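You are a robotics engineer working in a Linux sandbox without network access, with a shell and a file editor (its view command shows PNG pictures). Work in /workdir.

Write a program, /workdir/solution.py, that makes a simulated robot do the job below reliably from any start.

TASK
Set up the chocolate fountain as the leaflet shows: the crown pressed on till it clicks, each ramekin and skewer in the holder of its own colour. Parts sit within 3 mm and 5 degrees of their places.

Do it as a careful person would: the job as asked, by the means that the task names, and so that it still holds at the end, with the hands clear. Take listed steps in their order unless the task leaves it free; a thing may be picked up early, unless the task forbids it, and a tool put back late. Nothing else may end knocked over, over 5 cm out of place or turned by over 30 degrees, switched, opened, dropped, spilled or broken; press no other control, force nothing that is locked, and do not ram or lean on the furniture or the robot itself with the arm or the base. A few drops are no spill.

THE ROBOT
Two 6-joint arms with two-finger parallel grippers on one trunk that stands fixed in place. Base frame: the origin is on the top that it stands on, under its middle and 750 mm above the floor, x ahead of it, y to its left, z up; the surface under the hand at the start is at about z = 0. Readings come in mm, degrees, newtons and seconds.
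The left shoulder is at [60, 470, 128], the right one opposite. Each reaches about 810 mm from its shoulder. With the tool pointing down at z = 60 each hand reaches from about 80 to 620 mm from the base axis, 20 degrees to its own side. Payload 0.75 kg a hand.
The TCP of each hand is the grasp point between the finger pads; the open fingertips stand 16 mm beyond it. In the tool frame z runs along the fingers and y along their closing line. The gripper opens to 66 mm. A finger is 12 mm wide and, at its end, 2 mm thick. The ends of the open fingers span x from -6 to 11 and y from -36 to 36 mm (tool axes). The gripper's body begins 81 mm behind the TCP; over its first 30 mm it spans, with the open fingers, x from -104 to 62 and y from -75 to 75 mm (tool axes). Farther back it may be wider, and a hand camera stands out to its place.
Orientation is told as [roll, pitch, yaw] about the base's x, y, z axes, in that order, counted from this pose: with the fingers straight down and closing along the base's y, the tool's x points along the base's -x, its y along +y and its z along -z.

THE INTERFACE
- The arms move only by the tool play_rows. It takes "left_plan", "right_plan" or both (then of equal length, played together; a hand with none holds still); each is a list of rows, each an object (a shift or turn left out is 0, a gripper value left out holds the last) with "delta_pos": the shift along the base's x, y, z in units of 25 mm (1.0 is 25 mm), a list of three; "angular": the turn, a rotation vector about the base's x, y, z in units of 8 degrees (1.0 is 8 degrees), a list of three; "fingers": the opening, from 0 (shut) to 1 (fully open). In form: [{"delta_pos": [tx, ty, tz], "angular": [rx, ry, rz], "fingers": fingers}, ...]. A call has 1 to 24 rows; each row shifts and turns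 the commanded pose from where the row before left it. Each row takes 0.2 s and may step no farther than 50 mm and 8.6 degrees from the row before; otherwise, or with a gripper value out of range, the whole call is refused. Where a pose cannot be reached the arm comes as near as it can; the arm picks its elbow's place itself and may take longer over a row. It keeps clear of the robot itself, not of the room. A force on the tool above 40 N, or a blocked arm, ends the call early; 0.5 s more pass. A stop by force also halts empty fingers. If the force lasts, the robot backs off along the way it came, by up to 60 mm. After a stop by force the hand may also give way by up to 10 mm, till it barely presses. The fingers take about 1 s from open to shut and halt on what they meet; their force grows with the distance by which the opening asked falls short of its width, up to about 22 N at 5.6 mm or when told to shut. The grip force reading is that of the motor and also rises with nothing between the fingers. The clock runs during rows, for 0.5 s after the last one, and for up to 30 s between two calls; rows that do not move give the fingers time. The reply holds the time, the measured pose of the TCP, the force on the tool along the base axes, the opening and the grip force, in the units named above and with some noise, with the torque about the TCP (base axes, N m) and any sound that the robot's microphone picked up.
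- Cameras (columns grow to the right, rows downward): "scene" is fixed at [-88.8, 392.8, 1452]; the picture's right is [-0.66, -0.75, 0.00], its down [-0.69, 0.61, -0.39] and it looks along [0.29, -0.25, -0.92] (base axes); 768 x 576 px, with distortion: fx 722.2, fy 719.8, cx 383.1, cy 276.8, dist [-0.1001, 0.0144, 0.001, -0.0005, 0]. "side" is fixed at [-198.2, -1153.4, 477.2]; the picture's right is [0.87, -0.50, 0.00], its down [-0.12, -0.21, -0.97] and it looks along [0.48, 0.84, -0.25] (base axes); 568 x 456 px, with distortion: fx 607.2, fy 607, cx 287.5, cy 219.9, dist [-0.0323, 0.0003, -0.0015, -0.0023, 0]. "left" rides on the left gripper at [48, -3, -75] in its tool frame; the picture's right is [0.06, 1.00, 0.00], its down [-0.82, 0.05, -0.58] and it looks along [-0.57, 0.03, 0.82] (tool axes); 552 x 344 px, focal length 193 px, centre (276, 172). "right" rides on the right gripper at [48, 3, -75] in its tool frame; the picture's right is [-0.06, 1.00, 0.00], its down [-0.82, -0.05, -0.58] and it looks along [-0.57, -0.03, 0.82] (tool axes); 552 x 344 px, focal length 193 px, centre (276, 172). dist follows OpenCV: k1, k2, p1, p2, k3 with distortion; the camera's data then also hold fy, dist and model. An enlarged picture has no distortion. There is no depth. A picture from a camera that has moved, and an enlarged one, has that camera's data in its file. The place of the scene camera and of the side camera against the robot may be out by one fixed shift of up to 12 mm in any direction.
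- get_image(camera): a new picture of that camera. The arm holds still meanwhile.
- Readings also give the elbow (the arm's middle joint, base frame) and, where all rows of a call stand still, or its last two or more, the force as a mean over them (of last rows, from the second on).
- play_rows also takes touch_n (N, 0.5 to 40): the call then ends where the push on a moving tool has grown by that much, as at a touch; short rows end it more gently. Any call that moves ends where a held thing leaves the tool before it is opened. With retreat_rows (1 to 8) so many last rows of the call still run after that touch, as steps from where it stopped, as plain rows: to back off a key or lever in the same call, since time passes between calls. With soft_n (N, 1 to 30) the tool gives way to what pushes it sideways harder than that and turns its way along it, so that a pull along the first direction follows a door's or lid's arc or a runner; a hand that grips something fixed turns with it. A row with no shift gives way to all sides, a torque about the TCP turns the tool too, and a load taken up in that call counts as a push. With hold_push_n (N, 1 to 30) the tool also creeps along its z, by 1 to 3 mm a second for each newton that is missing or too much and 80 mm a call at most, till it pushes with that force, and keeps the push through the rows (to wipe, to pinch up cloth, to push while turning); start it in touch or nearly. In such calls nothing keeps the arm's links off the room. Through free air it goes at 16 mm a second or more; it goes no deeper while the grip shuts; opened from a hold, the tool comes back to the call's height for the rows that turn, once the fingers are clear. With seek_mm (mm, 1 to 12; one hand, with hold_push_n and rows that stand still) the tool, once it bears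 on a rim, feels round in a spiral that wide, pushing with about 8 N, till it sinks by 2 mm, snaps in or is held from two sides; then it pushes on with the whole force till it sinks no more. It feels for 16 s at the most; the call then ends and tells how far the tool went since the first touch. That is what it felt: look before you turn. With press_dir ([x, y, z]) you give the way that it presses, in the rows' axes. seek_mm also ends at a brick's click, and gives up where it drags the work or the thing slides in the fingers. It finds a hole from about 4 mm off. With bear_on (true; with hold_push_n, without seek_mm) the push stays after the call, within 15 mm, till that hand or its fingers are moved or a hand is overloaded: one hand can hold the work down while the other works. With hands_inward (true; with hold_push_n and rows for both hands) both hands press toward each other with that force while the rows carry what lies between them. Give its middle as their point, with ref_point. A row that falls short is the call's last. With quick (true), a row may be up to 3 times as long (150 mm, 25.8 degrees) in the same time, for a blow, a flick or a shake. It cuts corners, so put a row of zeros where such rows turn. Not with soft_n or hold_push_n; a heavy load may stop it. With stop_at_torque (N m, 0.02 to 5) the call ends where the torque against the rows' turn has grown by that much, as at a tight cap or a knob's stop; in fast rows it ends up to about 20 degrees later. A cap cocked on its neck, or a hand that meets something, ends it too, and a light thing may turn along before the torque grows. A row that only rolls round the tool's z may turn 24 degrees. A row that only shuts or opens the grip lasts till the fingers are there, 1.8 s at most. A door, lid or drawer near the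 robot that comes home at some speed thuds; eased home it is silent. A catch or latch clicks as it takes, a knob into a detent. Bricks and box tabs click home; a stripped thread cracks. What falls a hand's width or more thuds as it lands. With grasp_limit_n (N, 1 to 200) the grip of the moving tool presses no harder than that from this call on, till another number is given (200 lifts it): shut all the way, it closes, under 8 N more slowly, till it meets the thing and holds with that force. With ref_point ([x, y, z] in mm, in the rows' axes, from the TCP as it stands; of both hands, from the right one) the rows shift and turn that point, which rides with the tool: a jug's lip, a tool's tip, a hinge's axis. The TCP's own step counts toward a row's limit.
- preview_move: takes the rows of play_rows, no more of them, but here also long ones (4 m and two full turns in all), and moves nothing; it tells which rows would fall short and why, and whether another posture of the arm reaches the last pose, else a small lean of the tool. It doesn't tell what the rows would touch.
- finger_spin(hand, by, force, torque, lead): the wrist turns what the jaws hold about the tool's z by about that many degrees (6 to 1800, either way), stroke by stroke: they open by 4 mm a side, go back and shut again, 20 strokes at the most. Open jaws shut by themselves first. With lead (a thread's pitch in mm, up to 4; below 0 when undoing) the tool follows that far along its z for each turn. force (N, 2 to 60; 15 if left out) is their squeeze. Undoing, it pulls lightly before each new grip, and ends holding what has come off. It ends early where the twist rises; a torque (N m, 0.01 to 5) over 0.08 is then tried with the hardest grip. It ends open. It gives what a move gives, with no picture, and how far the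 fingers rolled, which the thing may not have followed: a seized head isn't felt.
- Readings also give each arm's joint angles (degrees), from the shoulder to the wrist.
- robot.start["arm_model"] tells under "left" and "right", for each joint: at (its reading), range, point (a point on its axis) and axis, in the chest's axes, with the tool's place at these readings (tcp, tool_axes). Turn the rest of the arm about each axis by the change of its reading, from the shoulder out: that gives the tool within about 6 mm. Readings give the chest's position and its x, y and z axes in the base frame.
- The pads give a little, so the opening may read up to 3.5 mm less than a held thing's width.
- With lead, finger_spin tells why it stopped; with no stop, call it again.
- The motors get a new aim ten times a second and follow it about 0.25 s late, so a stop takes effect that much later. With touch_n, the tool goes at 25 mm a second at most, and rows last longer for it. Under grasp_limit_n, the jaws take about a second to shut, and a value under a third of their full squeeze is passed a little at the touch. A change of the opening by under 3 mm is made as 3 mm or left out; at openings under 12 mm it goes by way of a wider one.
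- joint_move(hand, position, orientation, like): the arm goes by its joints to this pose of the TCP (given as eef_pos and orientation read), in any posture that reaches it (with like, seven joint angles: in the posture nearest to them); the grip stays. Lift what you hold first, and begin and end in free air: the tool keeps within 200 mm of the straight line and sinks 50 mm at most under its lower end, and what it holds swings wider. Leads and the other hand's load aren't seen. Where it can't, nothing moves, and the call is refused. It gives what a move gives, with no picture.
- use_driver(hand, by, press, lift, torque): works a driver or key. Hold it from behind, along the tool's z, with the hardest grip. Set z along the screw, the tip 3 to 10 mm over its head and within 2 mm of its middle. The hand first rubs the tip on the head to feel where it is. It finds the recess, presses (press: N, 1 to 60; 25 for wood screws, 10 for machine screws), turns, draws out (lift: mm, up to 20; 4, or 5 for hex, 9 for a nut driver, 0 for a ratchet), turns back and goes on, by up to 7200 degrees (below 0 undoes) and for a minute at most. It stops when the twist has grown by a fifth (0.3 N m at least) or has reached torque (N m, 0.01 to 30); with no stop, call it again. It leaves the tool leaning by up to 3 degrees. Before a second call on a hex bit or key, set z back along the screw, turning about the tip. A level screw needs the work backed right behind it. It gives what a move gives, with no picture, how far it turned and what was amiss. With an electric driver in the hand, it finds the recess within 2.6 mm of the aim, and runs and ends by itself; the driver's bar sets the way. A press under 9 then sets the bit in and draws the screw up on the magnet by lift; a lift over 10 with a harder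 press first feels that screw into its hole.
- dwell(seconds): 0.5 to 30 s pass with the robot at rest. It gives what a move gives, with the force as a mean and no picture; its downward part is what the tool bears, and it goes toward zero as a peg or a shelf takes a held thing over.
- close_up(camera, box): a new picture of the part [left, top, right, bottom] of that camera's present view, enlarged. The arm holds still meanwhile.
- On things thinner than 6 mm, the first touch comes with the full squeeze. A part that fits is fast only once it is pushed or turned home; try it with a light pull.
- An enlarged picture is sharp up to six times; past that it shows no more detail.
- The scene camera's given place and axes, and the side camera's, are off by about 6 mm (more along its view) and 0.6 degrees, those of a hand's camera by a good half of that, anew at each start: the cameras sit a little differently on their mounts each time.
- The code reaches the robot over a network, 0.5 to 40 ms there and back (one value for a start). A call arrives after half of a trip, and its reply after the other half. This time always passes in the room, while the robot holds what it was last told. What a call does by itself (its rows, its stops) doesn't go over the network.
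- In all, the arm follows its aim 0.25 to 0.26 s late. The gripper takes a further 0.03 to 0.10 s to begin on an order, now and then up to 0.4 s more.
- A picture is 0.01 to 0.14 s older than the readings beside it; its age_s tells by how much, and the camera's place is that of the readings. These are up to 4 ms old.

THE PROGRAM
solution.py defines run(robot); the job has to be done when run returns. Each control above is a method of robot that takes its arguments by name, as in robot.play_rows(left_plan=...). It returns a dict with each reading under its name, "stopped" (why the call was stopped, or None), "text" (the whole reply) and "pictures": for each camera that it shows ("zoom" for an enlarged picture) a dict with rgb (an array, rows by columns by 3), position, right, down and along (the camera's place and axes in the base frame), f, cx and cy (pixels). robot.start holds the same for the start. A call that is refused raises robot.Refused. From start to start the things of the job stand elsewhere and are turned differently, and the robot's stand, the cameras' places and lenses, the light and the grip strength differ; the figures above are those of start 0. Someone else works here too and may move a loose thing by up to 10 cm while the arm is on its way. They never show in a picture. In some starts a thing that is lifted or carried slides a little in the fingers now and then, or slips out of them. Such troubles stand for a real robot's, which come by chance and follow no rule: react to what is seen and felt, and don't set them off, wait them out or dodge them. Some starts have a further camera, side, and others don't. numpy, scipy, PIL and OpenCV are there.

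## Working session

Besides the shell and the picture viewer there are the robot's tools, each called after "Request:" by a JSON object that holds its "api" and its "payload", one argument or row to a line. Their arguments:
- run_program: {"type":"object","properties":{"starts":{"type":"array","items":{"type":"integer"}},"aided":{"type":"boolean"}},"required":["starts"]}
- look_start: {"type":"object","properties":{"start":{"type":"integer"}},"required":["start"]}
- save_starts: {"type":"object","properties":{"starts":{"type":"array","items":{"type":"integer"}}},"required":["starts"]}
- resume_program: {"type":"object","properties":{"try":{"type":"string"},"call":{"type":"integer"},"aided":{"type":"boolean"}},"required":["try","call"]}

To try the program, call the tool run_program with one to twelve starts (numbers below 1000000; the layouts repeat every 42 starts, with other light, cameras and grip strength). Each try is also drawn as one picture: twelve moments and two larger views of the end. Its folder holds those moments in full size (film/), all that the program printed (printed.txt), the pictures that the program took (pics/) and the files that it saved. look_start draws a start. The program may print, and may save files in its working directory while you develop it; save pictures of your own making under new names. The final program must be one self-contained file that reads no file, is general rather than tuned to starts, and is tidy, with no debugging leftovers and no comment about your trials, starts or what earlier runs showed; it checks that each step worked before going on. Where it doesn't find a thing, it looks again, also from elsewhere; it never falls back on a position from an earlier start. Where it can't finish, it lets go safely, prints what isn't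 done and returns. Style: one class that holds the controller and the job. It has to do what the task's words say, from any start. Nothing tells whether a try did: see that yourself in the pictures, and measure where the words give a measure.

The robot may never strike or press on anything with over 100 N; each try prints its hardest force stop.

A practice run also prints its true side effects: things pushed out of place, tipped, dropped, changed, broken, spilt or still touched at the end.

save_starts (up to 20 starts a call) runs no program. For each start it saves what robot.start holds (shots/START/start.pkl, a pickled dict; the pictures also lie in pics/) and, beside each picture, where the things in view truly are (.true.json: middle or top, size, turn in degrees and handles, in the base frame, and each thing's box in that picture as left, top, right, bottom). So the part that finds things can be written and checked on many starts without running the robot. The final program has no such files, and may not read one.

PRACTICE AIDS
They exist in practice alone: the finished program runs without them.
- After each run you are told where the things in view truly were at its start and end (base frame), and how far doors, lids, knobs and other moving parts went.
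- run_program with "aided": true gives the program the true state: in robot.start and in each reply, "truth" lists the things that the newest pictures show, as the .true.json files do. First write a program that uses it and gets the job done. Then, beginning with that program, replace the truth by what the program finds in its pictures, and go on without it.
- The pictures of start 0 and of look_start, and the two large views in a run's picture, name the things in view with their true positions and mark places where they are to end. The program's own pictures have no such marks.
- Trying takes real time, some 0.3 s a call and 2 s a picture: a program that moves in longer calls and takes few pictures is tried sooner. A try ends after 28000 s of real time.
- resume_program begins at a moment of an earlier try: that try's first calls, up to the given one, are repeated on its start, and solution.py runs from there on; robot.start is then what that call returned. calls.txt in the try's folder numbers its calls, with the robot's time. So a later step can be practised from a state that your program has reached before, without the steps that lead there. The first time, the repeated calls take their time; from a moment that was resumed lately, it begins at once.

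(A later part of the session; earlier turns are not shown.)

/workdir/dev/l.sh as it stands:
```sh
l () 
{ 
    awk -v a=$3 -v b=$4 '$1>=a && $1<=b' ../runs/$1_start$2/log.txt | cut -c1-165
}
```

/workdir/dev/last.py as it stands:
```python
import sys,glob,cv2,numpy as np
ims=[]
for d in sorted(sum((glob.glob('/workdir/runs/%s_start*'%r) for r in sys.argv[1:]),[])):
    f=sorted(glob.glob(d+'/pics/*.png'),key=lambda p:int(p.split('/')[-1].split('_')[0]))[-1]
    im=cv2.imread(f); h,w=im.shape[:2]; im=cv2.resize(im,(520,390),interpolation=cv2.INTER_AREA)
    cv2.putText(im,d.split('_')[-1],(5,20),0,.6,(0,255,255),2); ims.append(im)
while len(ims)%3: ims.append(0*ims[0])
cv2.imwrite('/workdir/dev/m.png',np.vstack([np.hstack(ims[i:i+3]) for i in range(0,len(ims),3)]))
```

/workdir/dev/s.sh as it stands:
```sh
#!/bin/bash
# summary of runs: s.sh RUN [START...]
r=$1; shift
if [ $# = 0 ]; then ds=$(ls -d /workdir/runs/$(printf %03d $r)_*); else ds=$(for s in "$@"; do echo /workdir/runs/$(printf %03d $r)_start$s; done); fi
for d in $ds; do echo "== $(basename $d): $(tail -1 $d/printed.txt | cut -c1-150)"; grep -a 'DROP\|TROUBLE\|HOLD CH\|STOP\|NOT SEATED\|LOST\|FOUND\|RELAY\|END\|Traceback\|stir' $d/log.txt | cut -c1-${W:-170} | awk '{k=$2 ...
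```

View /workdir/dev/m.png

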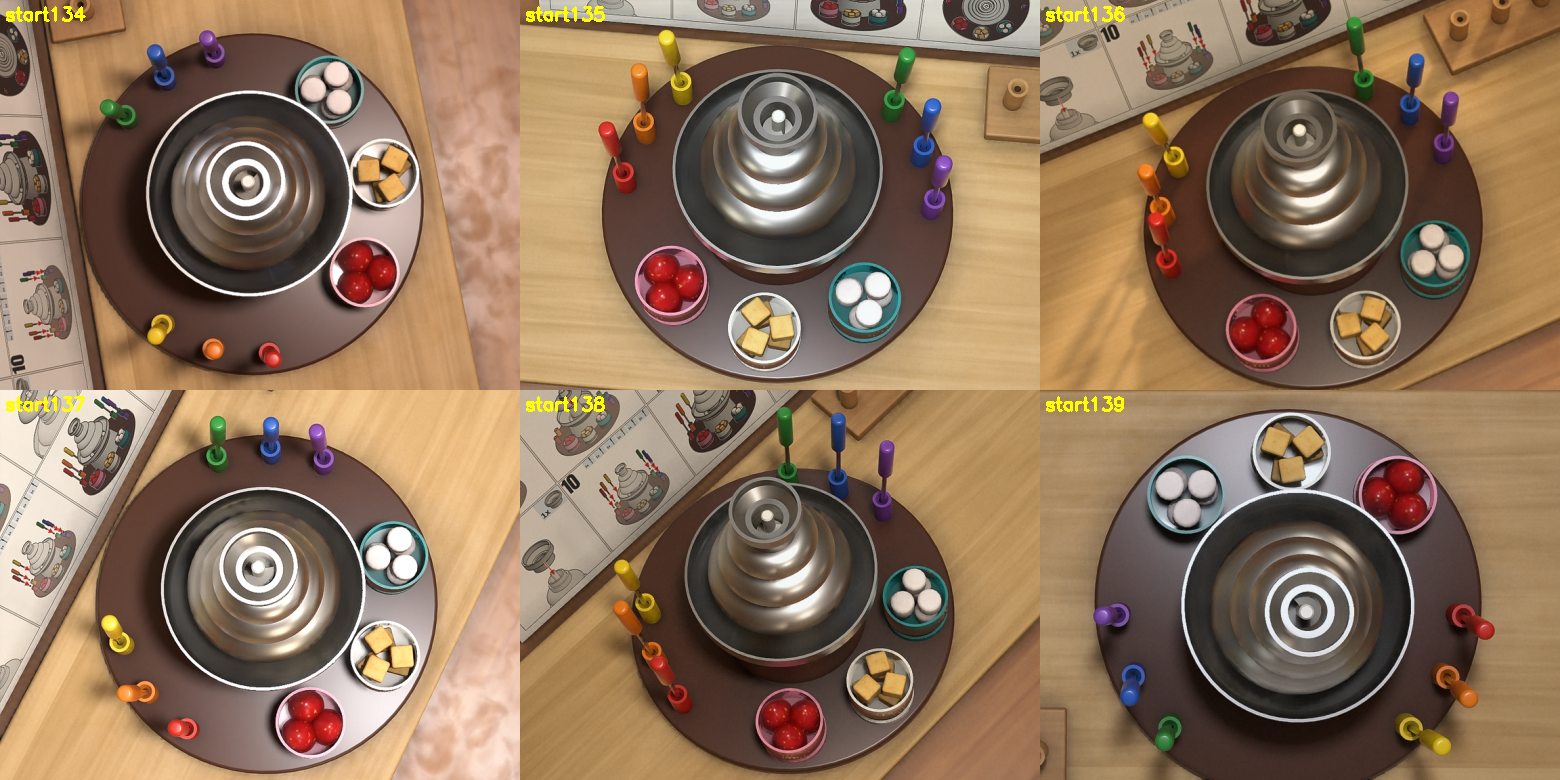

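Request:
{"api": "run_program", "payload": {
  "starts": [140,141,142,143,144,145]
}}

```text
start 140: the program ran to its end; ended at 889 s after 643 calls; force stops 0; side effects: none; picture: runs/039_start140/film.png
truly, at the start (base frame, mm): fountain base middle [397.0, 21.0, 54.0], turned -90.0 degrees; fountain basin middle [456.0, 258.0, 32.0], turned -90.0 degrees; auger middle [497.0, 393.0, 95.0], turned -90.0 degrees; fountain tower middle [410.0, -179.0, 77.0], turned -90.0 degrees; large tier middle [274.0, 371.0, 27.0], turned 168.0 degrees; medium tier middle [289.0, 238.0, 25.0], turned 1.0 degrees; small tier middle [410.0, -267.0, 24.0], turned -90.0 degrees; strawberry ramekin middle [326.0, -196.0, 34.0], turned -104.0 degrees; sponge ramekin middle [265.0, -382.0, 34.0], turned -65.0 degrees; marshmallow ramekin middle [247.0, -230.0, 34.0], turned 0.0 degrees; dipping skewer middle [505.0, -194.0, 88.0], turned -90.0 degrees; dipping skewer middle [502.0, -352.0, 88.0], turned -90.0 degrees; dipping skewer middle [502.0, -274.0, 88.0], turned -90.0 degrees; dipping skewer middle [505.0, -158.0, 88.0], turned -90.0 degrees; dipping skewer middle [506.0, -312.0, 88.0], turned -90.0 degrees; dipping skewer middle [505.0, -236.0, 88.0], turned -90.0 degrees
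truly, at the end (base frame, mm): fountain base middle [397.0, 21.0, 54.0], turned -90.0 degrees; fountain basin middle [399.0, 21.0, 98.0], turned -111.0 degrees; auger middle [398.0, 21.0, 153.0], turned -135.0 degrees; fountain tower middle [399.0, 21.0, 147.0], turned 30.0 degrees; large tier middle [400.0, 21.0, 136.0], turned 159.0 degrees; medium tier middle [400.0, 21.0, 165.0], turned 22.0 degrees; small tier middle [399.0, 21.0, 191.0], turned -30.0 degrees; strawberry ramekin middle [322.0, 94.0, 46.0], turned -92.0 degrees; sponge ramekin middle [293.0, 22.0, 46.0], turned -35.0 degrees; marshmallow ramekin middle [321.0, -52.0, 46.0], turned 10.0 degrees; dipping skewer middle [406.0, 138.0, 88.0], turned 20.0 degrees; dipping skewer middle [450.0, 129.0, 88.0], turned 26.0 degrees; dipping skewer middle [481.0, 106.0, 88.0], turned 41.0 degrees; dipping skewer middle [484.0, -60.0, 88.0], turned -121.0 degrees; dipping skewer middle [447.0, -89.0, 88.0], turned -71.0 degrees; dipping skewer middle [408.0, -98.0, 88.0], turned -70.0 degrees
The fountain is set up.

start 141: the program ran to its end; ended at 942 s after 684 calls; force stops 0; side effects: none; picture: runs/039_start141/film.png
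truly, at the start (base frame, mm): fountain base middle [347.0, 71.0, 54.0], turned -90.0 degrees; fountain basin middle [406.0, 308.0, 32.0], turned -90.0 degrees; auger middle [447.0, 443.0, 95.0], turned -90.0 degrees; fountain tower middle [360.0, -129.0, 77.0], turned -90.0 degrees; large tier middle [218.0, 433.0, 27.0], turned 11.0 degrees; medium tier middle [259.0, 294.0, 25.0], turned 5.0 degrees; small tier middle [360.0, -217.0, 24.0], turned -90.0 degrees; strawberry ramekin middle [280.0, -136.0, 34.0], turned 5.0 degrees; sponge ramekin middle [149.0, -298.0, 27.0], turned 97.0 degrees; marshmallow ramekin middle [232.0, -211.0, 34.0], turned -3.0 degrees; dipping skewer middle [455.0, -143.0, 88.0], turned -90.0 degrees; dipping skewer middle [452.0, -302.0, 88.0], turned -90.0 degrees; dipping skewer middle [452.0, -224.0, 88.0], turned -90.0 degrees; dipping skewer middle [455.0, -108.0, 88.0], turned -90.0 degrees; dipping skewer middle [456.0, -261.0, 88.0], turned -90.0 degrees; dipping skewer middle [455.0, -186.0, 88.0], turned -90.0 degrees
truly, at the end (base frame, mm): fountain base middle [347.0, 71.0, 54.0], turned -90.0 degrees; fountain basin middle [347.0, 72.0, 98.0], turned -120.0 degrees; auger middle [347.0, 71.0, 153.0], turned -142.0 degrees; fountain tower middle [348.0, 72.0, 147.0], turned -90.0 degrees; large tier middle [348.0, 72.0, 136.0], turned -171.0 degrees; medium tier middle [348.0, 72.0, 165.0], turned -16.0 degrees; small tier middle [348.0, 73.0, 191.0], turned -39.0 degrees; strawberry ramekin middle [271.0, 145.0, 46.0], turned -6.0 degrees; sponge ramekin middle [242.0, 72.0, 46.0], turned -49.0 degrees; marshmallow ramekin middle [272.0, -1.0, 46.0], turned 7.0 degrees; dipping skewer middle [354.0, 189.0,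 88.0], turned 10.0 degrees; dipping skewer middle [397.0, 181.0, 88.0], turned 29.0 degrees; dipping skewer middle [433.0, 151.0, 88.0], turned 41.0 degrees; dipping skewer middle [432.0, -14.0, 88.0], turned -119.0 degrees; dipping skewer middle [397.0, -39.0, 88.0], turned -69.0 degrees; dipping skewer middle [358.0, -50.0, 88.0], turned -79.0 degrees
The fountain is set up.

start 142: the program ran to its end; ended at 950 s after 679 calls; force stops 0; side effects: none; picture: runs/039_start142/film.png
truly, at the start (base frame, mm): fountain base middle [347.0, 71.0, 54.0], turned -90.0 degrees; fountain basin middle [406.0, 308.0, 32.0], turned -90.0 degrees; auger middle [447.0, 443.0, 95.0], turned -90.0 degrees; fountain tower middle [360.0, -129.0, 77.0], turned -90.0 degrees; large tier middle [287.0, 494.0, 26.0], turned 106.0 degrees; medium tier middle [268.0, 292.0, 25.0], turned -96.0 degrees; small tier middle [359.0, -292.0, 24.0], turned -78.0 degrees; strawberry ramekin middle [147.0, -321.0, 27.0], turned 82.0 degrees; sponge ramekin middle [232.0, -214.0, 34.0], turned 36.0 degrees; marshmallow ramekin middle [243.0, -119.0, 34.0], turned 133.0 degrees; dipping skewer middle [455.0, -144.0, 88.0], turned -90.0 degrees; dipping skewer middle [452.0, -302.0, 88.0], turned -90.0 degrees; dipping skewer middle [452.0, -224.0, 88.0], turned -90.0 degrees; dipping skewer middle [455.0, -108.0, 88.0], turned -90.0 degrees; dipping skewer middle [456.0, -262.0, 88.0], turned -90.0 degrees; dipping skewer middle [455.0, -186.0, 88.0], turned -90.0 degrees
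truly, at the end (base frame, mm): fountain base middle [347.0, 71.0, 54.0], turned -90.0 degrees; fountain basin middle [346.0, 72.0, 98.0], turned -121.0 degrees; auger middle [347.0, 71.0, 153.0], turned -139.0 degrees; fountain tower middle [346.0, 71.0, 147.0], turned -81.0 degrees; large tier middle [346.0, 70.0, 136.0], turned 23.0 degrees; medium tier middle [346.0, 70.0, 165.0], turned -106.0 degrees; small tier middle [346.0, 71.0, 191.0], turned 29.0 degrees; strawberry ramekin middle [271.0, 144.0, 46.0], turned 80.0 degrees; sponge ramekin middle [242.0, 72.0, 46.0], turned 10.0 degrees; marshmallow ramekin middle [271.0, -2.0, 46.0], turned 143.0 degrees; dipping skewer middle [354.0, 192.0, 88.0], turned 27.0 degrees; dipping skewer middle [396.0, 181.0, 88.0], turned 30.0 degrees; dipping skewer middle [432.0, 155.0, 88.0], turned 40.0 degrees; dipping skewer middle [432.0, -14.0, 88.0], turned -120.0 degrees; dipping skewer middle [399.0, -40.0, 88.0], turned -69.0 degrees; dipping skewer middle [357.0, -46.0, 88.0], turned -70.0 degrees
The fountain is set up.

start 143: the program ran to its end; ended at 904 s after 656 calls; force stops 0; side effects: none; picture: runs/039_start143/film.png
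truly, at the start (base frame, mm): fountain base middle [297.0, 71.0, 54.0], turned -90.0 degrees; fountain basin middle [356.0, 308.0, 32.0], turned -90.0 degrees; auger middle [397.0, 443.0, 95.0], turned -90.0 degrees; fountain tower middle [310.0, -129.0, 77.0], turned -90.0 degrees; large tier middle [252.0, 481.0, 27.0], turned 66.0 degrees; medium tier middle [167.0, 346.0, 25.0], turned 179.0 degrees; small tier middle [280.0, -204.0, 24.0], turned 94.0 degrees; strawberry ramekin middle [218.0, -124.0, 34.0], turned -90.0 degrees; sponge ramekin middle [126.0, -201.0, 28.0], turned -43.0 degrees; marshmallow ramekin middle [164.0, -312.0, 34.0], turned -9.0 degrees; dipping skewer middle [405.0, -143.0, 88.0], turned -90.0 degrees; dipping skewer middle [402.0, -302.0, 88.0], turned -90.0 degrees; dipping skewer middle [402.0, -224.0, 88.0], turned -90.0 degrees; dipping skewer middle [405.0, -108.0, 88.0], turned -90.0 degrees; dipping skewer middle [406.0, -261.0, 88.0], turned -90.0 degrees; dipping skewer middle [405.0, -186.0, 88.0], turned -90.0 degrees
truly, at the end (base frame, mm): fountain base middle [297.0, 71.0, 54.0], turned -90.0 degrees; fountain basin middle [297.0, 72.0, 98.0], turned -78.0 degrees; auger middle [297.0, 71.0, 153.0], turned -146.0 degrees; fountain tower middle [297.0, 73.0, 147.0], turned -82.0 degrees; large tier middle [298.0, 73.0, 136.0], turned 6.0 degrees; medium tier middle [297.0, 73.0, 165.0], turned 136.0 degrees; small tier middle [297.0, 73.0, 191.0], turned 106.0 degrees; strawberry ramekin middle [222.0, 144.0, 46.0], turned -71.0 degrees; sponge ramekin middle [193.0, 72.0, 46.0], turned -111.0 degrees; marshmallow ramekin middle [222.0, -2.0, 46.0], turned 0.0 degrees; dipping skewer middle [303.0, 191.0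, 88.0], turned 20.0 degrees; dipping skewer middle [350.0, 179.0, 88.0], turned 41.0 degrees; dipping skewer middle [385.0, 153.0, 88.0], turned 30.0 degrees; dipping skewer middle [383.0, -14.0, 88.0], turned -120.0 degrees; dipping skewer middle [348.0, -40.0, 88.0], turned -59.0 degrees; dipping skewer middle [306.0, -50.0, 88.0], turned -70.0 degrees
The fountain is set up.

start 144: the program ran to its end; ended at 915 s after 653 calls; force stops 0; side effects: none; picture: runs/039_start144/film.png
truly, at the start (base frame, mm): fountain base middle [347.0, 71.0, 54.0], turned -90.0 degrees; fountain basin middle [406.0, 308.0, 32.0], turned -90.0 degrees; auger middle [447.0, 443.0, 95.0], turned -90.0 degrees; fountain tower middle [360.0, -129.0, 77.0], turned -90.0 degrees; large tier middle [312.0, 504.0, 24.0], turned 134.0 degrees; medium tier middle [195.0, 324.0, 25.0], turned 48.0 degrees; small tier middle [345.0, -247.0, 24.0], turned -162.0 degrees; strawberry ramekin middle [288.0, -341.0, 34.0], turned 54.0 degrees; sponge ramekin middle [202.0, -143.0, 34.0], turned 114.0 degrees; marshmallow ramekin middle [157.0, -329.0, 27.0], turned -87.0 degrees; dipping skewer middle [455.0, -143.0, 88.0], turned -90.0 degrees; dipping skewer middle [452.0, -302.0, 88.0], turned -90.0 degrees; dipping skewer middle [452.0, -224.0, 88.0], turned -90.0 degrees; dipping skewer middle [455.0, -108.0, 88.0], turned -90.0 degrees; dipping skewer middle [456.0, -261.0, 88.0], turned -90.0 degrees; dipping skewer middle [455.0, -186.0, 88.0], turned -90.0 degrees
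truly, at the end (base frame, mm): fountain base middle [347.0, 71.0, 54.0], turned -90.0 degrees; fountain basin middle [348.0, 70.0, 98.0], turned -107.0 degrees; auger middle [347.0, 71.0, 153.0], turned -128.0 degrees; fountain tower middle [349.0, 70.0, 147.0], turned -80.0 degrees; large tier middle [349.0, 69.0, 136.0], turned 52.0 degrees; medium tier middle [349.0, 70.0, 165.0], turned 48.0 degrees; small tier middle [348.0, 70.0, 191.0], turned -70.0 degrees; strawberry ramekin middle [272.0, 143.0, 46.0], turned 24.0 degrees; sponge ramekin middle [242.0, 70.0, 46.0], turned 93.0 degrees; marshmallow ramekin middle [272.0, -2.0, 46.0], turned 63.0 degrees; dipping skewer middle [354.0, 188.0, 88.0], turned 8.0 degrees; dipping skewer middle [396.0, 181.0, 88.0], turned 29.0 degrees; dipping skewer middle [431.0, 155.0, 88.0], turned 40.0 degrees; dipping skewer middle [436.0, -13.0, 88.0], turned -121.0 degrees; dipping skewer middle [397.0, -39.0, 88.0], turned -69.0 degrees; dipping skewer middle [355.0, -46.0, 88.0], turned -60.0 degrees
The fountain is set up.

start 145: the program ran to its end; ended at 880 s after 637 calls; force stops 0; side effects: none; picture: runs/039_start145/film.png
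truly, at the start (base frame, mm): fountain base middle [397.0, 71.0, 54.0], turned -90.0 degrees; fountain basin middle [456.0, 308.0, 32.0], turned -90.0 degrees; auger middle [497.0, 443.0, 95.0], turned -90.0 degrees; fountain tower middle [425.0, -133.0, 77.0], turned -86.0 degrees; large tier middle [357.0, 426.0, 27.0], turned -90.0 degrees; medium tier middle [273.0, 270.0, 25.0], turned 3.0 degrees; small tier middle [410.0, -217.0, 24.0], turned -90.0 degrees; strawberry ramekin middle [323.0, -315.0, 34.0], turned 49.0 degrees; sponge ramekin middle [207.0, -249.0, 27.0], turned 82.0 degrees; marshmallow ramekin middle [319.0, -198.0, 34.0], turned 99.0 degrees; dipping skewer middle [505.0, -144.0, 88.0], turned -90.0 degrees; dipping skewer middle [502.0, -302.0, 88.0], turned -90.0 degrees; dipping skewer middle [502.0, -224.0, 88.0], turned -90.0 degrees; dipping skewer middle [505.0, -108.0, 88.0], turned -90.0 degrees; dipping skewer middle [506.0, -262.0, 88.0], turned -90.0 degrees; dipping skewer middle [505.0, -186.0, 88.0], turned -90.0 degrees
truly, at the end (base frame, mm): fountain base middle [397.0, 71.0, 54.0], turned -90.0 degrees; fountain basin middle [397.0, 72.0, 98.0], turned -119.0 degrees; auger middle [397.0, 71.0, 153.0], turned -132.0 degrees; fountain tower middle [397.0, 73.0, 147.0], turned -66.0 degrees; large tier middle [398.0, 73.0, 136.0], turned -129.0 degrees; medium tier middle [397.0, 73.0, 165.0], turned -6.0 degrees; small tier middle [397.0, 73.0, 191.0], turned 40.0 degrees; strawberry ramekin middle [293.0, 72.0, 46.0], turned 69.0 degrees; sponge ramekin middle [322.0, 145.0, 46.0], turned -32.0 degrees; marshmallow ramekin middle [322.0, -1.0, 46.0], turned 112.0 degrees; dipping skewer middle [408.0, 191.0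, 88.0], turned 7.0 degrees; dipping skewer middle [450.0, 178.0, 88.0], turned 33.0 degrees; dipping skewer middle [486.0, 156.0, 88.0], turned 45.0 degrees; dipping skewer middle [483.0, -14.0, 88.0], turned -121.0 degrees; dipping skewer middle [451.0, -37.0, 88.0], turned -80.0 degrees; dipping skewer middle [405.0, -51.0, 88.0], turned -69.0 degrees
The fountain is set up.
```

```bash
cd /workdir/dev; ./s.sh 39 | grep -v ' stir \|LOST'; python last.py 039; . ./l.sh; l 039 145 40 135 | grep -v 'travel\|settle\|push'
```

```text
== 039_start140: The fountain is set up.
  81 TROUBLE RuntimeError('the ramekin is not where it was') < install fetch close_in aim_at
  91 FOUND ramekin [ 316.4 -281.9   11.9] t0.3 0
 643 END 1035s cpu 117s mem 804MB
== 039_start141: The fountain is set up.
 133   RELAY ('right', 60, 4.3) [ 220. -115.   12.] t0.0 24.9s
 684 END 1075s cpu 115s mem 619MB
== 039_start142: The fountain is set up.
  74   RELAY ('right', 75, 6.3) [ 118.2 -118.    27. ] t90.0 44.7s
 109 TROUBLE Refused('it found no way there; nothing moved') < install place approach travel swing call call _answer
 109 Traceback (most recent call last):
 185 STOP stopped in row 6 (left hand): the held thing left the tool; the commanded pose is now the measured one
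 185 TROUBLE RuntimeError('the arm was stopped: stopped in row 6 (left hand): the held thing left the tool; the commanded pose is now the measured one') < install place a
 196 FOUND ramekin [167.2 142.1   9.2] t0.4 0
 678 END 1148s cpu 132s mem 649MB
== 039_start143: The fountain is set up.
 153 TROUBLE RuntimeError('the basin is not where it was') < install fetch close_in aim_at
 163 FOUND basin [302.1 316.4  12.4] t0.0 None
 656 END 1074s cpu 98s mem 551MB
== 039_start144: The fountain is set up.
  73   RELAY ('right', 85, 7.6) [108.5 110.   27. ] t90.0 55.0s
 653 END 1069s cpu 119s mem 585MB
== 039_start145: The fountain is set up.
 637 END 1056s cpu 92s mem 608MB
  41    locate register_scene plate score 0.88 n 600 [18.   0.5  6.6] [ 0.09 -0.4   0.01] sd [0.14 0.11 0.76]
  57   rack 0.78 [ 503.7 -203.6   24.5] t1.3
  58   rack 0.40 [ 502.8 -242.5   24. ] t0.3
  59   rack 0.78 [ 503.6 -203.6   24.1] t1.4
  60   rack 0.78 [ 503.6 -203.3   25.2] t1.6
  61   rack 0.17 [588.1 -69.7  24.1] t0.2
  62   rack 0.15 [563.  -67.8  24.5] t0.6
  63    fit find_rack scene skewer 0.86 n93 [ 503.1 -106.9   25.8] t1.2 moved [ 0.  -0.7  0.1] 0.1deg
  63    fit find_rack scene skewer 0.82 n83 [ 502.8 -148.    24.8] t3.9 moved [-0.5  2.1 -0.5] 4.5deg
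  63    fit find_rack scene skewer 0.89 n95 [ 503.5 -185.2   24.9] t1.1 moved [-0.2 -0.8  0.2] 0.3deg
  63    fit find_rack scene skewer 0.89 n95 [ 503.4 -224.3   24.5] t1.4 moved [-3.1  0.2  0.2] 2.7deg
  63    fit find_rack scene skewer 0.88 n94 [ 503.8 -264.4   23.4] t3.0 moved [ 0.7  1.1 -0.5] 3.1deg
  63    fit find_rack scene skewer 0.89 n91 [ 503.9 -302.8   23.6] t1.6 moved [-3.4 -0.1  0.3] 2.9deg
  64    fit fit_upright scene basin 0.78 n600 [452.9 308.8  10.1] t0.1 moved [-0.  -0.1  0.8] 0.2deg
  64   note basin 0.78 ev 0.78 [453.1 308.6  12.1] t0.1 slid 2.0 
  65    fit fit_upright scene large tier 0.86 n336 [353.5 426.1  11.5] t0.2 moved [ 0.2 -0.2  1.1] 0.2deg
  65   note large tier 0.86 ev 0.86 [353.7 426.   12.4] t0.2 slid 1.0 
  66    fit fit_upright scene medium tier 0.86 n287 [270.4 269.6  12.5] t0.3 moved [ 0.3 -0.1  1.5] 0.3deg
  66   note medium tier 0.86 ev 0.86 [270.4 269.6  12.5] t0.3 slid 0.0 
  67    fit fit_upright scene small tier 0.82 n229 [ 410.2 -216.1   12.6] t0.2 moved [0.2 0.5 2. ] 0.4deg
  67   note small tier 0.82 ev 0.82 [ 410.2 -216.1   12.6] t0.2 slid 0.0 
  68    fit fit_upright scene tower 0.80 n541 [ 424.3 -132.9   10.9] t0.1 moved [0.5 0.6 2.7] 0.0deg
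  68   note tower 0.80 ev 0.80 [ 424.4 -132.7   11.9] t0.1 slid 1.0 
  69    fit fit_upright scene auger 0.75 n309 [493.2 444.3  18.3] t0.2 moved [ 0.4 -0.8  3.9] 0.1deg
  69   note auger 0.75 ev 0.75 [493.7 443.2  24. ] t0.2 slid 6.0 
  70    fit fit_upright scene ramekin 0.96 n181 [ 323.2 -315.7   11.4] t0.5 moved [0.2 0.4 1.1] 0.1deg
  70   note ramekin 0.96 ev 0.96 [ 323.3 -315.4   12.3] t0.5 slid 1.0 
  71    fit fit_upright scene ramekin 0.94 n186 [ 318.6 -198.6   11.6] t0.5 moved [ 0.1 -0.1  0.1] 0.0deg
  71   note ramekin 0.94 ev 0.94 [ 318.8 -198.3   12.5] t0.5 slid 1.0 
  72    fit fit_upright scene ramekin 0.49 n195 [ 416.1 -360.6    8.9] t6.8 moved [-0.  -0.9 -1.3] 1.4deg
  73    fit fit_upright scene crown 0.88 n266 [ 413.7 -359.4   26.9] t0.9 moved [ 1.8  5.1 12.3] 1.1deg
  73   note crown 0.88 ev 0.88 [ 410.  -370.1    0.2] t0.9 slid -27.0 
  73   odd [[203, -255], [527, 461], [527, 351], [463, -141], [51, -9], [465, 75], [497, -7]]
  74   note ramekin 0.84 ev 0.84 [ 227.8 -252.1   27.3] t91.0 slid 0.0 
  74 SURVEY rack [ 503.7 -203.6    0. ] t0.0 155s
  74    ramekin (array([ 319., -198.,   34.]), 1) [0.21 0.41 0.38] 2
  74    ramekin (array([ 206., -249.,   27.]), 91) [0.36 0.34 0.31] 0
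  74    ramekin (array([ 323., -315.,   34.]), 1) [0.34 0.33 0.33] 1
  74    basin (array([453., 309.,  32.]), 0)  None
  74    auger (array([494., 443.,  95.]), 0)  None
  74    tower (array([ 425., -133.,   77.]), 0)  None
  74    large tier (array([354., 426.,  27.]), 0)  None
  74    medium tier (array([270., 270.,  26.]), 0)  None
  74    small tier (array([ 410., -216.,   25.]), 0)  None
  74    crown (array([ 410., -370.,   14.]), 1)  None
  74    skewer (array([ 504., -108.,   88.]), 1) [0.28 0.5  0.22] 3
  74    skewer (array([ 502., -224.,   88.]), 1) [0.5 0.4 0.1] 2
  74    skewer (array([ 506., -262.,   88.]), 3) [0.2  0.29 0.51] 4
  74    skewer (array([ 502., -302.,   88.]), 2) [0.59 0.31 0.1 ] 1
  74    skewer (array([ 504., -186.,   88.]), 1) [0.38 0.21 0.42] 5
  74    skewer (array([ 504., -144.,   88.]), 4) [0.67 0.19 0.15] 0
  74 INSTALL ramekin [ 318.8 -198.3   12.5] t0.5 155s
  75   plan ('right', 15, 0.2) 0.6s
  77    fit look_at right ramekin 0.87 n209 [ 319.5 -197.5   12.7] t0.1 moved [0.6 0.6 0.2] 0.6deg
  78    fit review scene ramekin 0.00 n0 [ 227.8 -252.1   27.3] t91.0 moved [0. 0. 0.] 0.0deg
  82   grip 0 -> 52.5
  84    fit look_in_hand right ramekin 0.72 n148 [ 320.  -197.8   40.9] t0.2 moved [0.6 0.3 0.3] 0.2deg
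  86    fit look_in_hand right ramekin 0.69 n126 [319.9   0.3  50.6] t0.3 moved [-0.1  0.   0.1] 0.3deg
  86    locate align plate score 0.71 n 404 [ 0.2  0.2 -0.1] [-0.07  0.02  0.  ] sd [0.1  0.09 0.15]
  89    fit look_in_hand right ramekin 0.70 n112 [319.6  -1.4  35.5] t0.2 moved [ 0.  -0.1  0.1] 0.1deg
  89    locate align plate score 0.68 n 350 [-0.2 -0.1  0.1] [-0.05  0.01 -0.01] sd [0.13 0.11 0.16]
  92   stir to -3 h 1.7 off [-0.8 -0.4] F [8.1, 15.0, 0.6]
  97    locate align plate score 0.68 n 381 [0.1 0.1 0.1] [-0.1   0.11  0.02] sd [0.12 0.11 0.18]
  97    fit look_at right ramekin 0.82 n151 [321.   -1.   24.9] t0.2 moved [ 1.5  1.4 -0.8] 0.4deg
  97 DONE ramekin [0.6 0.9 0.9] t0.2
  97 INSTALL ramekin [ 227.8 -252.1   27.3] t91.0 191s
 101   plan ('right', 40, 3.1) 1.1s
 104    fit look_at right ramekin 0.81 n200 [ 227.2 -252.4   26.5] t90.4 moved [-0.5 -0.2 -0.5] 0.8deg
 109   grip 0 -> 52.1
 111    fit look_in_hand right ramekin 0.72 n118 [ 228.  -250.2   55.7] t90.5 moved [ 0.4  0.4 -0.3] 0.1deg
 114    fit look_in_hand right ramekin 0.61 n71 [319.4 141.5  44.7] t1.4 moved [ 0.1  0.1 -0.5] 0.9deg
 114    locate align plate score 0.68 n 186 [ 0.3 -0.   0.1] [-0.04 -0.05  0.03] sd [0.2  0.16 0.3 ]
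 116    fit look_in_hand right ramekin 0.60 n73 [319.4 141.6  38. ] t1.0 moved [-0. -0.  0.] 0.3deg
 116    locate align plate score 0.68 n 191 [ 0.3  0.  -0. ] [-0.06  0.13  0.04] sd [0.19 0.13 0.29]
 123    locate align plate score 0.70 n 341 [0.1 0.2 0. ] [-0.   -0.02  0.01] sd [0.18 0.11 0.22]
 123    fit look_at right ramekin 0.79 n106 [320.  144.5  25.2] t0.2 moved [ 0.  -0.3 -1. ] 0.6deg
 123 DONE ramekin [0.4 0.5 1.2] t0.2
 123 INSTALL ramekin [ 323.3 -315.4   12.3] t0.5 235s
 127   plan ('right', 15, 0.3) 0.2s
 129    fit look_at right ramekin 0.93 n211 [ 324.4 -314.8   12.8] t0.2 moved [0.9 0.4 0.5] 0.7deg
 134   grip 0 -> 52.6
```

View /workdir/dev/m.png

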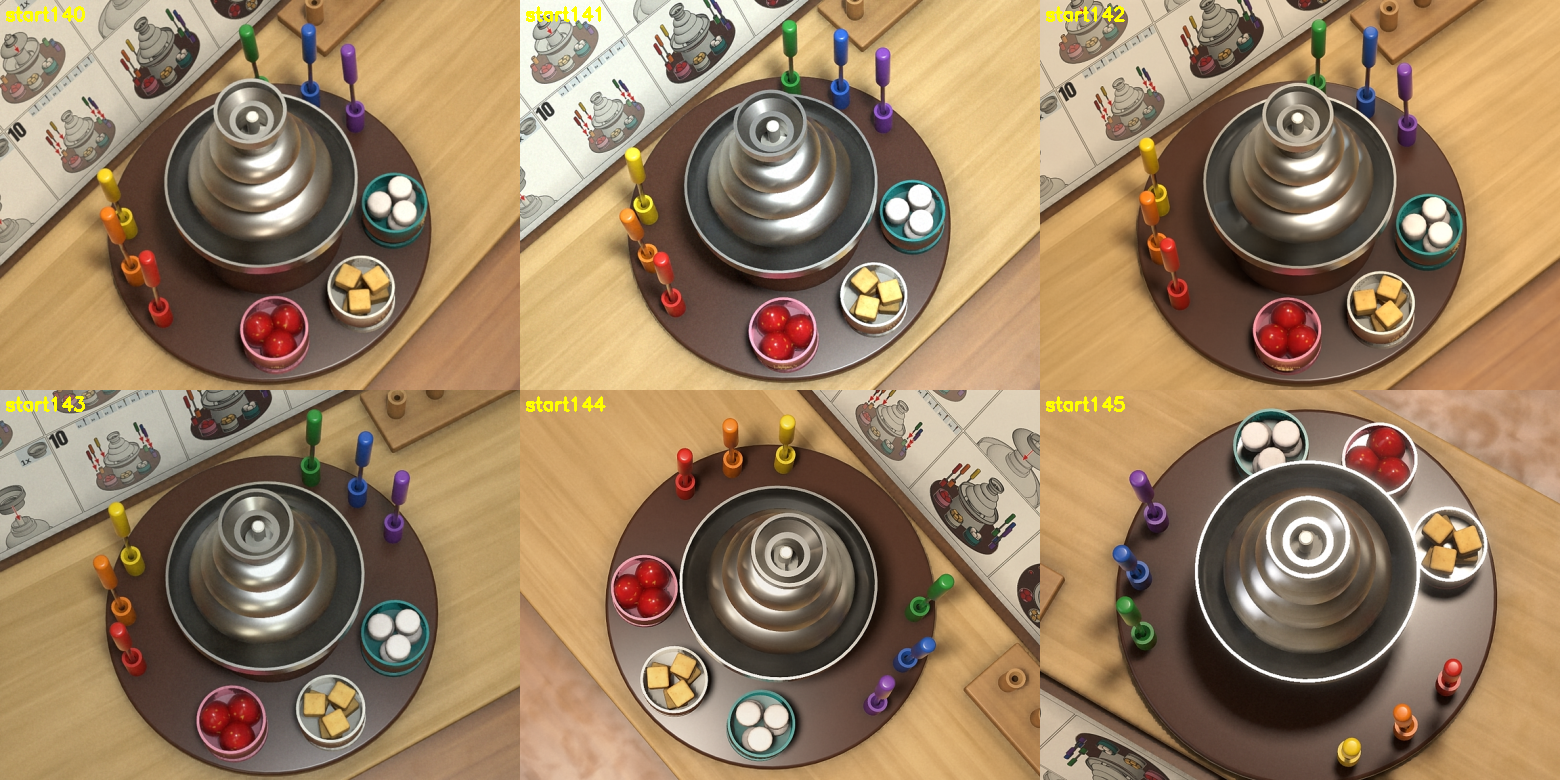

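```bash
cd /workdir/dev; cat m.py | head -40; cat rec.py; ls ../runs/039_start145/pics | sed -n 1,70p | tr '\n' ' '; df -h /workdir | tail -1; ls -d ../runs/* | wc -l; for d in ../runs/0[23]*; do echo -n "$(basename $d):$(ls $d/pics 2>/dev/null | wc -l) "; done
```

```text
"""python m.py RUN START cols name name ... : montage of fit overlays"""
import sys,glob,cv2; from mont import montage
d='/workdir/runs/%03d_start%s'%(int(sys.argv[1]),sys.argv[2]); ims=[]
for n in sys.argv[4:]:
    a,_,b=n.partition('_'); ims+=[cv2.imread(f)[...,::-1] for f in sorted(glob.glob('%s/fits/%04d_%s.jpg'%(d,int(a),b or '*')))]
cols=int(sys.argv[3]); montage(ims,cols,'/workdir/dev/m.png',scale=min(1,1500/400/cols))
import pickle, numpy as np, cv2, glob
import job as J
def folder(run,start): return '/workdir/runs/%03d_start%d'%(run,start)
def calls(run,start):
    f=open(folder(run,start)+'/calls.pkl','rb'); s=pickle.load(f); C=[]
    while True:
        try: C.append(pickle.load(f))
        except Exception: break
    return s,C
def picture(C,n):
    p=dict(next(iter(C[n-1][2]['pictures'].values()))); p['rgb']=cv2.imdecode(p['rgb'],1); return p
class Fake:
    class Refused(Exception): pass
def state(run,start,tag):
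    s=J.FountainJob.__new__(J.FountainJob); s.__dict__.update(pickle.load(open(folder(run,start)+'/state_%s.pkl'%tag,'rb'))); s.robot=Fake(); s.troubles=(RuntimeError,); s.__dict__.setdefault("least_gap",2.5); s.__dict__.setdefault("first_plans",[])
    return s
000_left.json 000_left.png 000_right.json 000_right.png 000_scene.json 000_scene.png 000_side.json 000_side.png 005_zoom.json 005_zoom.png 006_zoom.json 006_zoom.png 007_zoom.json 007_zoom.png 011_zoom.json 011_zoom.png 013_zoom.json 013_zoom.png 016_zoom.json 016_zoom.png 018_zoom.json 018_zoom.png 022_zoom.json 022_zoom.png 025_zoom.json 025_zoom.png 027_zoom.json 027_zoom.png 030_zoom.json 030_zoom.png 032_zoom.json 032_zoom.png 036_zoom.json 036_zoom.png 039_zoom.json 039_zoom.png 041_zoom.json 041_zoom.png 044_zoom.json 044_zoom.png 046_zoom.json 046_zoom.png 049_zoom.json 049_zoom.png 053_zoom.json 053_zoom.png 054_zoom.json 054_zoom.png 055_zoom.json 055_zoom.png 056_zoom.json 056_zoom.png 057_zoom.json 057_zoom.png 059_zoom.json 059_zoom.png 060_zoom.json 060_zoom.png 061_zoom.json 061_zoom.png 062_zoom.json 062_zoom.png 063_zoom.json 063_zoom.png 064_zoom.json 064_zoom.png 065_zoom.json 065_zoom.png 066_zoom.json 066_zoom.png /dev/vda        252G   37G   45G  46% /
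158
020_start14:0 020_start15:0 020_start16:0 020_start17:0 020_start18:0 020_start19:0 021_start10:0 021_start14:0 021_start17:0 021_start19:0 021_start21:0 021_start22:0 022_start23:0 022_start24:0 022_start25:0 022_start26:0 022_start28:0 022_start29:0 023_start30:0 023_start31:0 023_start32:0 023_start33:0 023_start34:0 023_start35:0 024_start36:0 024_start37:0 024_start38:0 024_start39:0 024_start41:0 024_start50:0 025_start53:0 025_start56:0 025_start57:0 025_start58:0 025_start60:0 025_start63:0 026_start64:0 026_start72:0 026_start74:0 026_start77:0 026_start80:0 026_start83:0 027_start66:0 027_start68:0 027_start70:0 027_start75:0 027_start78:0 027_start81:0 028_start70:446 028_start81:494 028_start84:448 028_start85:446 028_start86:464 028_start87:484 029_start70:348 029_start81:360 029_start86:364 029_start87:356 030_start88:444 030_start89:468 030_start90:446 030_start91:442 030_start92:486 030_start93:444 031_start94:464 031_start95:448 031_start96:444 031_start97:496 031_start98:438 031_start99:454 032_start100:454 032_start101:464 032_start102:442 032_start103:452 032_start104:438 032_start105:456 033_start106:426 033_start107:444 033_start108:448 033_start109:350 033_start110:446 033_start111:502 034_start109:432 034_start112:444 034_start113:446 034_start114:444 034_start115:514 034_start116:462 035_start117:440 035_start118:426 035_start119:458 035_start120:462 035_start121:436 035_start122:440 036_start120:428 036_start123:438 036_start124:420 036_start125:462 036_start126:450 036_start127:442 037_start128:458 037_start129:442 037_start130:430 037_start131:462 037_start132:420 037_start133:448 038_start134:448 038_start135:432 038_start136:456 038_start137:438 038_start138:432 038_start139:436 039_start140:476 039_start141:468 039_start142:494 039_start143:462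 039_start144:448 039_start145:454 
```

```bash
cd /workdir/dev; cat harness.py
```

```text
"""Development wrapper: records calls, logs steps and draws every fit."""
import sys,os,time,pickle,traceback,copy
import numpy as np, cv2
cv2.setNumThreads(1)
import job as J, dbg
LOG=None; N=[0]; T0=time.time(); REC=[]
def log(*a): print('%4d'%N[0],*a,file=LOG,flush=True)
class Tap:
    def __init__(s,robot): s.robot=robot; s.start=robot.start; s.Refused=robot.Refused
    def __getattr__(s,name):
        def call(**kw):
            r=getattr(s.robot,name)(**kw); N[0]+=1
            keep={k:v for k,v in r.items() if k!='pictures'}
            if r.get('pictures'): keep['pictures']={k:{**p,'rgb':cv2.imencode('.jpg',p['rgb'],[1,97,cv2.IMWRITE_JPEG_SAMPLING_FACTOR,cv2.IMWRITE_JPEG_SAMPLING_FACTOR_444])[1]} for k,p in r['pictures'].items()}
            pickle.dump((name,kw,keep),s.f); s.f.flush()
            if r.get('stopped'): log('STOP',r['stopped'])
            for k in r:
                if 'out of reach' in k: log('STOP short',r[k])
            for line in r.get('text','').splitlines():
                if 'sound' in line.lower() or 'heard' in line.lower() or 'note' in line.lower(): log('HEARD',line[:200])
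            return r
        return call
def tilt(F): return np.degrees(np.arccos(np.clip(F[2,2],-1,1)))
def fmt(F): return 'None' if F is None else '%s t%.1f'%(F[:3,3].round(1),tilt(F))
FITS=[]
def shot(view,bodies,others,label):
    im=dbg.overlay(view,bodies,others,size=400); cv2.putText(im,'%d %s'%(N[0],label),(4,16),0,.5,(0,255,255),1,cv2.LINE_AA)
    cv2.imwrite('fits/%04d_%d.jpg'%(N[0],len([f for f in FITS if f==N[0]])),im[...,::-1]); FITS.append(N[0])
def wrap(name,after=None,before=None):
    old=getattr(J.FountainJob,name)
    def new(s,*a,**k):
        b=before(s,*a,**k) if before else None
        r=old(s,*a,**k)
        if after: after(s,r,b,*a,**k)
        return r
    setattr(J.FountainJob,name,new)
LAST={}
oldloc=J.locate
def locate(view,bodies,centre,doubt,others=(),**k):
    f=oldloc(view,bodies,centre,doubt,others,**k); LAST.update(view=view,bodies=bodies,fit=f,others=others)
    who=sys._getframe(1).f_code.co_name
    if who not in('fit_part','fit_rack','find_base','<listcomp>'):
        log('   locate',who,bodies[0][0][0].name,'score %.2f n %d'%(f.score,len(f.edges.points)),f.motion[:3].round(1),np.degrees(f.motion[3:6]).round(2),'sd',np.sqrt(np.diag(f.doubt))[:3] if f.score else '')
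        shot(view,[(s,f.move@F) for s,F in bodies],others,'%s %.2f'%(who,f.score))
    return f
J.locate=locate
def a_fit(s,r,b,view,part,frame,shift,tl):
    who=sys._getframe(2).f_code.co_name; name=part.kind
    if who in('<listcomp>','search','<genexpr>','fit_lying','fit_upright','rate_rack'): return
    if who=='review' and r.score>.55: return
    if who=='look_closer': who=sys._getframe(3).f_code.co_name
    log('   fit',who,view.camera,name,'%.2f n%d'%(r.score,len(r.edges.points)),fmt(r.frame),'moved',(J.middle(name,r.frame)-J.middle(name,frame)).round(1),'%.1fdeg'%np.degrees(J.angle_between(r.frame[:3,2],frame[:3,2])))
    shot(view,[(J.SHAPES[name],r.frame)],s.others([part]),'%s %.2f'%(name,r.score))
wrap('fit_part',a_fit)
def state(s): return {k:v for k,v in s.__dict__.items() if k not in('robot','troubles')}
def dump(s,tag): pickle.dump(state(s),open('state_%s.pkl'%tag,'wb'))
def a_cal(s,r,b):
    for a in s.arms.values(): log('CAL',a.side,np.degrees(a.offsets),a.home-J.SHOULDERS[a.side],a.mount[:3,3]-a.told_mount[:3,3],'%.4f'%a.lens)
    log('CAL base',fmt(s.base.frame),'%.0fs'%(time.time()-T0))
wrap('calibrate',a_cal)
def a_survey(s,r,b):
    log('SURVEY rack',fmt(s.rack),'%.0fs'%(time.time()-T0))
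    for p in s.parts: log('  ',p.kind,None if p.frame is None else (J.middle(p.kind,p.frame).round(0),round(float(tilt(p.frame)))),p.colour if p.kind in('ramekin','skewer') else '',p.holder)
wrap('survey',a_survey)
def b_inst(s,part): log('INSTALL',part.kind,fmt(part.frame),'%.0fs'%(time.time()-T0)); dump(s,'%04d'%N[0])
wrap('install',None,b_inst)
oldcs=J.FountainJob.check_seated
def cs(s,part):
    off=J.inverse(s.seat(part))@part.frame if part.frame is not None else None; r=oldcs(s,part)
    if off is None or J.norm(off[:3,3])<40: log('DONE' if r else 'NOT SEATED',part.kind,fmt(off))
    return r
J.FountainJob.check_seated=cs
def pl(r): return (r.arm.side,r.lean,round(float(r.cost),1)) if r.cost<np.inf else None
def a_plan(s,r,b,part,*a,**k):
    if sys._getframe(2).f_code.co_name not in('plan_relay','plan_passing'): log('  plan',pl(r),'%.1fs'%(time.time()-b))
wrap('plan',a_plan,lambda s,*a,**k: time.time())
wrap('plan_relay',lambda s,r,b,*a: log('  RELAY',pl(r),fmt(getattr(r,'spot',None)),'%.1fs'%(time.time()-b)),lambda s,*a,**k: time.time())
def a_settle(s,r,b,arm,goal,point,*a): log('  settle',N[0]-b,(J.apply(s.tool(arm),point)-J.apply(goal,point)).round(1))
wrap('settle',a_settle,lambda s,*a:N[0])
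wrap('set_fingers',lambda s,r,b,arm,o: log('  grip',o,'->',r) if o==0 else 0)
def a_press(s,r,b,arm,height,aside=0,stir=0): log('  stir' if stir else '  push','to %.0f h %.1f'%(height,r),'off',(J.apply(s.tool(arm),arm.hold[:3,3])-s.seat(arm.part)[:3,3])[:2].round(1),'F',s.reading[arm.side+'_ft_force'])
wrap('press',a_press)
def attempt(s,step,*a):
    try: step(*a)
    except s.troubles as t:
        s.last_trouble=str(t); log('TROUBLE',repr(t),'<',' '.join(f.name for f in traceback.extract_tb(t.__traceback__) if f.name not in('new','attempt')))
        if not isinstance(t,RuntimeError): log(traceback.format_exc())
        dump(s,'%04dt'%N[0]); return False
    return True
J.FountainJob.attempt=attempt
wrap('lose',None,lambda s,p: log('LOST',p.kind,fmt(p.frame))) if 0 else None
oldlose=J.FountainJob.lose
J.FountainJob.lose=staticmethod(lambda p: (log('LOST',p.kind,fmt(p.frame)),oldlose(p))[1])
wrap('find_again',lambda s,r,b,p: log('FOUND',p.kind,fmt(p.frame),p.holder))
wrap('travel',lambda s,r,b,arm,goal: log('  travel',arm.side,np.degrees(goal).round(),'err',(s.tool(arm)[:3,3]-J.chain(arm.shoulder,goal)[0][:3,3]).round(1)))
wrap('swing',lambda s,r,b,arm,goal: log('  swing',arm.side,np.degrees(goal).round(),np.degrees(s.joints(arm)).round()))
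def strip(view,frame,e,text):
    F=J.inverse(view.frame)@frame; z=np.arange(90,-42,-.33); side=np.cross(F[:3,2],F[:3,3]); side/=J.norm(side)
    im=cv2.remap(view.rgb,J.pixels(view,J.apply(F,z[:,None]*J.UP)[:,None]+np.arange(-9,9.1,.3)[:,None]*side).astype(np.float32),None,cv2.INTER_LINEAR)[...,::-1].copy()
    k=int((93-e)/.33); im[k,:8]=im[k,-8:]=(0,255,0)
    cv2.putText(im,'%d'%N[0],(2,12),0,.4,(255,255,255)); cv2.putText(im,text,(2,30),0,.4,(255,255,255)); cv2.imwrite('fits/tip%04d.png'%N[0],im)
oldend=J.shaft_end
def shaft_end(view,frame):
    r=oldend(view,frame); log('  tip','%.1f %.2f'%r); strip(view,frame,r[0],'%.0f'%r[0]); return r
J.shaft_end=shaft_end
oldmiss=J.misses_mouth
def misses_mouth(view,frame,mouth):
    r=oldmiss(view,frame,mouth); grey=cv2.blur(J.strip_along(view,frame,mouth-np.arange(-8,20,.5),7).mean(2),(3,3))+2
    around=np.minimum.reduce([grey[:-24,7:-7],grey[24:,7:-7],grey[12:-12,:-14],grey[12:-12,14:]])
    log('  mouth','%.2f %.2f'%((around/grey[12:-12,7:-7]).max(),J.shaft_shows(view,frame,mouth-np.arange(16,28,.5)).mean())); strip(view,frame,mouth,str(r)); return r
J.misses_mouth=misses_mouth
wrap('is_genuine',lambda s,r,b,p,f: 0 if r or f.score<.5 else log('  not genuine',p.kind,'%.2f'%f.score,fmt(f.frame),'new %.2f'%s.newness(p,f.frame) if p.backdrop else ''))
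def a_note(s,r,b,p,f):
    if p.kind!='skewer' or s.holder_colours and p.last_seen is not None:
        log('  note',p.kind,'%.2f ev %.2f'%(f.score,f.evidence),fmt(p.frame),'slid',(p.frame[2,3]-f.frame[2,3]).round(),'new %.2f'%s.newness(p,f.frame) if p.backdrop else '')
        if tilt(f.frame)>5 or p.last_seen is not None: shot(f.view,[(J.SHAPES[p.kind],f.frame)],s.others([p]),'note %s %.2f'%(p.kind,f.score))
wrap('note',a_note)
wrap('oddities',lambda s,r,b,t: log('  odd',[o[:2].astype(int).tolist() for o in r]))
oldnov=J.FountainJob.novelties
def novelties(s,p):
    r=list(oldnov(s,p)); log('  new',[o.astype(int).tolist() for o in r]); dump(s,'%04dn'%N[0])
    cv2.imwrite('fits/%04d_9.jpg'%N[0],np.clip(s.last_glance.rgb[...,::-1]*.7+J.changes(p.backdrop.view,s.last_glance)[...,None]*(0,200,0),0,255).astype(np.uint8))
    return r
J.FountainJob.novelties=novelties
wrap('rate_rack',lambda s,r,b,v,f: log('  rack %.2f'%r[0],fmt(r[1])))
wrap('plan_passing',lambda s,r,b,*a: log('  PASS',pl(r)))
def inject(rates,seed):
    """Practice only: lets each part go once, somewhere along its carry, to exercise the recovery."""
    rng=np.random.default_rng(seed); old=J.FountainJob.travel
    def travel(s,arm,goal):
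        p=arm.part
        if p and not hasattr(p,'tested'):
            p.tested=True
            if rng.random()<rates.get(p.kind,rates.get('*',0)):
                arm.shoulder=arm.home; path=s.route(arm,s.joints(arm),goal); path=path[:max(1,int(np.ceil(len(path)*rng.random()**.7)))]
                if (np.sign(path[:,4])==np.sign(s.joints(arm)[4])).all():
                    s.follow(arm,path); log('DROP',p.kind,fmt(s.tool(arm)@arm.hold))
                    s.set_fingers(arm,min(66,arm.opening+8)); s.robot.dwell(seconds=1)
                    raise RuntimeError('let go for the test')
        return old(s,arm,goal)
    J.FountainJob.travel=travel
def run(robot,body=None):
    global LOG
    if os.path.exists('/workdir/dev/drops.txt'):
        start=int(''.join(c for c in os.getcwd().split('start')[-1] if c.isdigit()) or 0); rates=eval(open('/workdir/dev/drops.txt').read()).get(start)
        if rates: inject(rates,start)
    LOG=open('log.txt','w'); os.makedirs('fits',exist_ok=True); tap=Tap(robot); tap.__dict__['f']=open('calls.pkl','wb'); pickle.dump(robot.start,tap.f)
    try:
        (body or J.run)(tap)
    except Exception: log(traceback.format_exc()); print(traceback.format_exc()[-400:])
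    import resource; log('END %.0fs cpu %.0fs mem %dMB'%(time.time()-T0,time.process_time(),resource.getrusage(resource.RUSAGE_SELF).ru_maxrss/1024))
def b_lih(s,arm,view=None): return arm.hold.copy()
def a_lih(s,r,b,arm,view=None):
    k=arm.part.kind; d=J.norm(J.apply(b,J.surface_points(k))-J.apply(arm.hold,J.surface_points(k))).max() if k!='auger' else max(J.norm(J.apply(b,z*J.UP)-J.apply(arm.hold,z*J.UP)) for z in (0,142))
    if d>9: log('HOLD CHANGED',k,'%.0f mm'%d)
wrap('look_in_hand',a_lih,b_lih)
```

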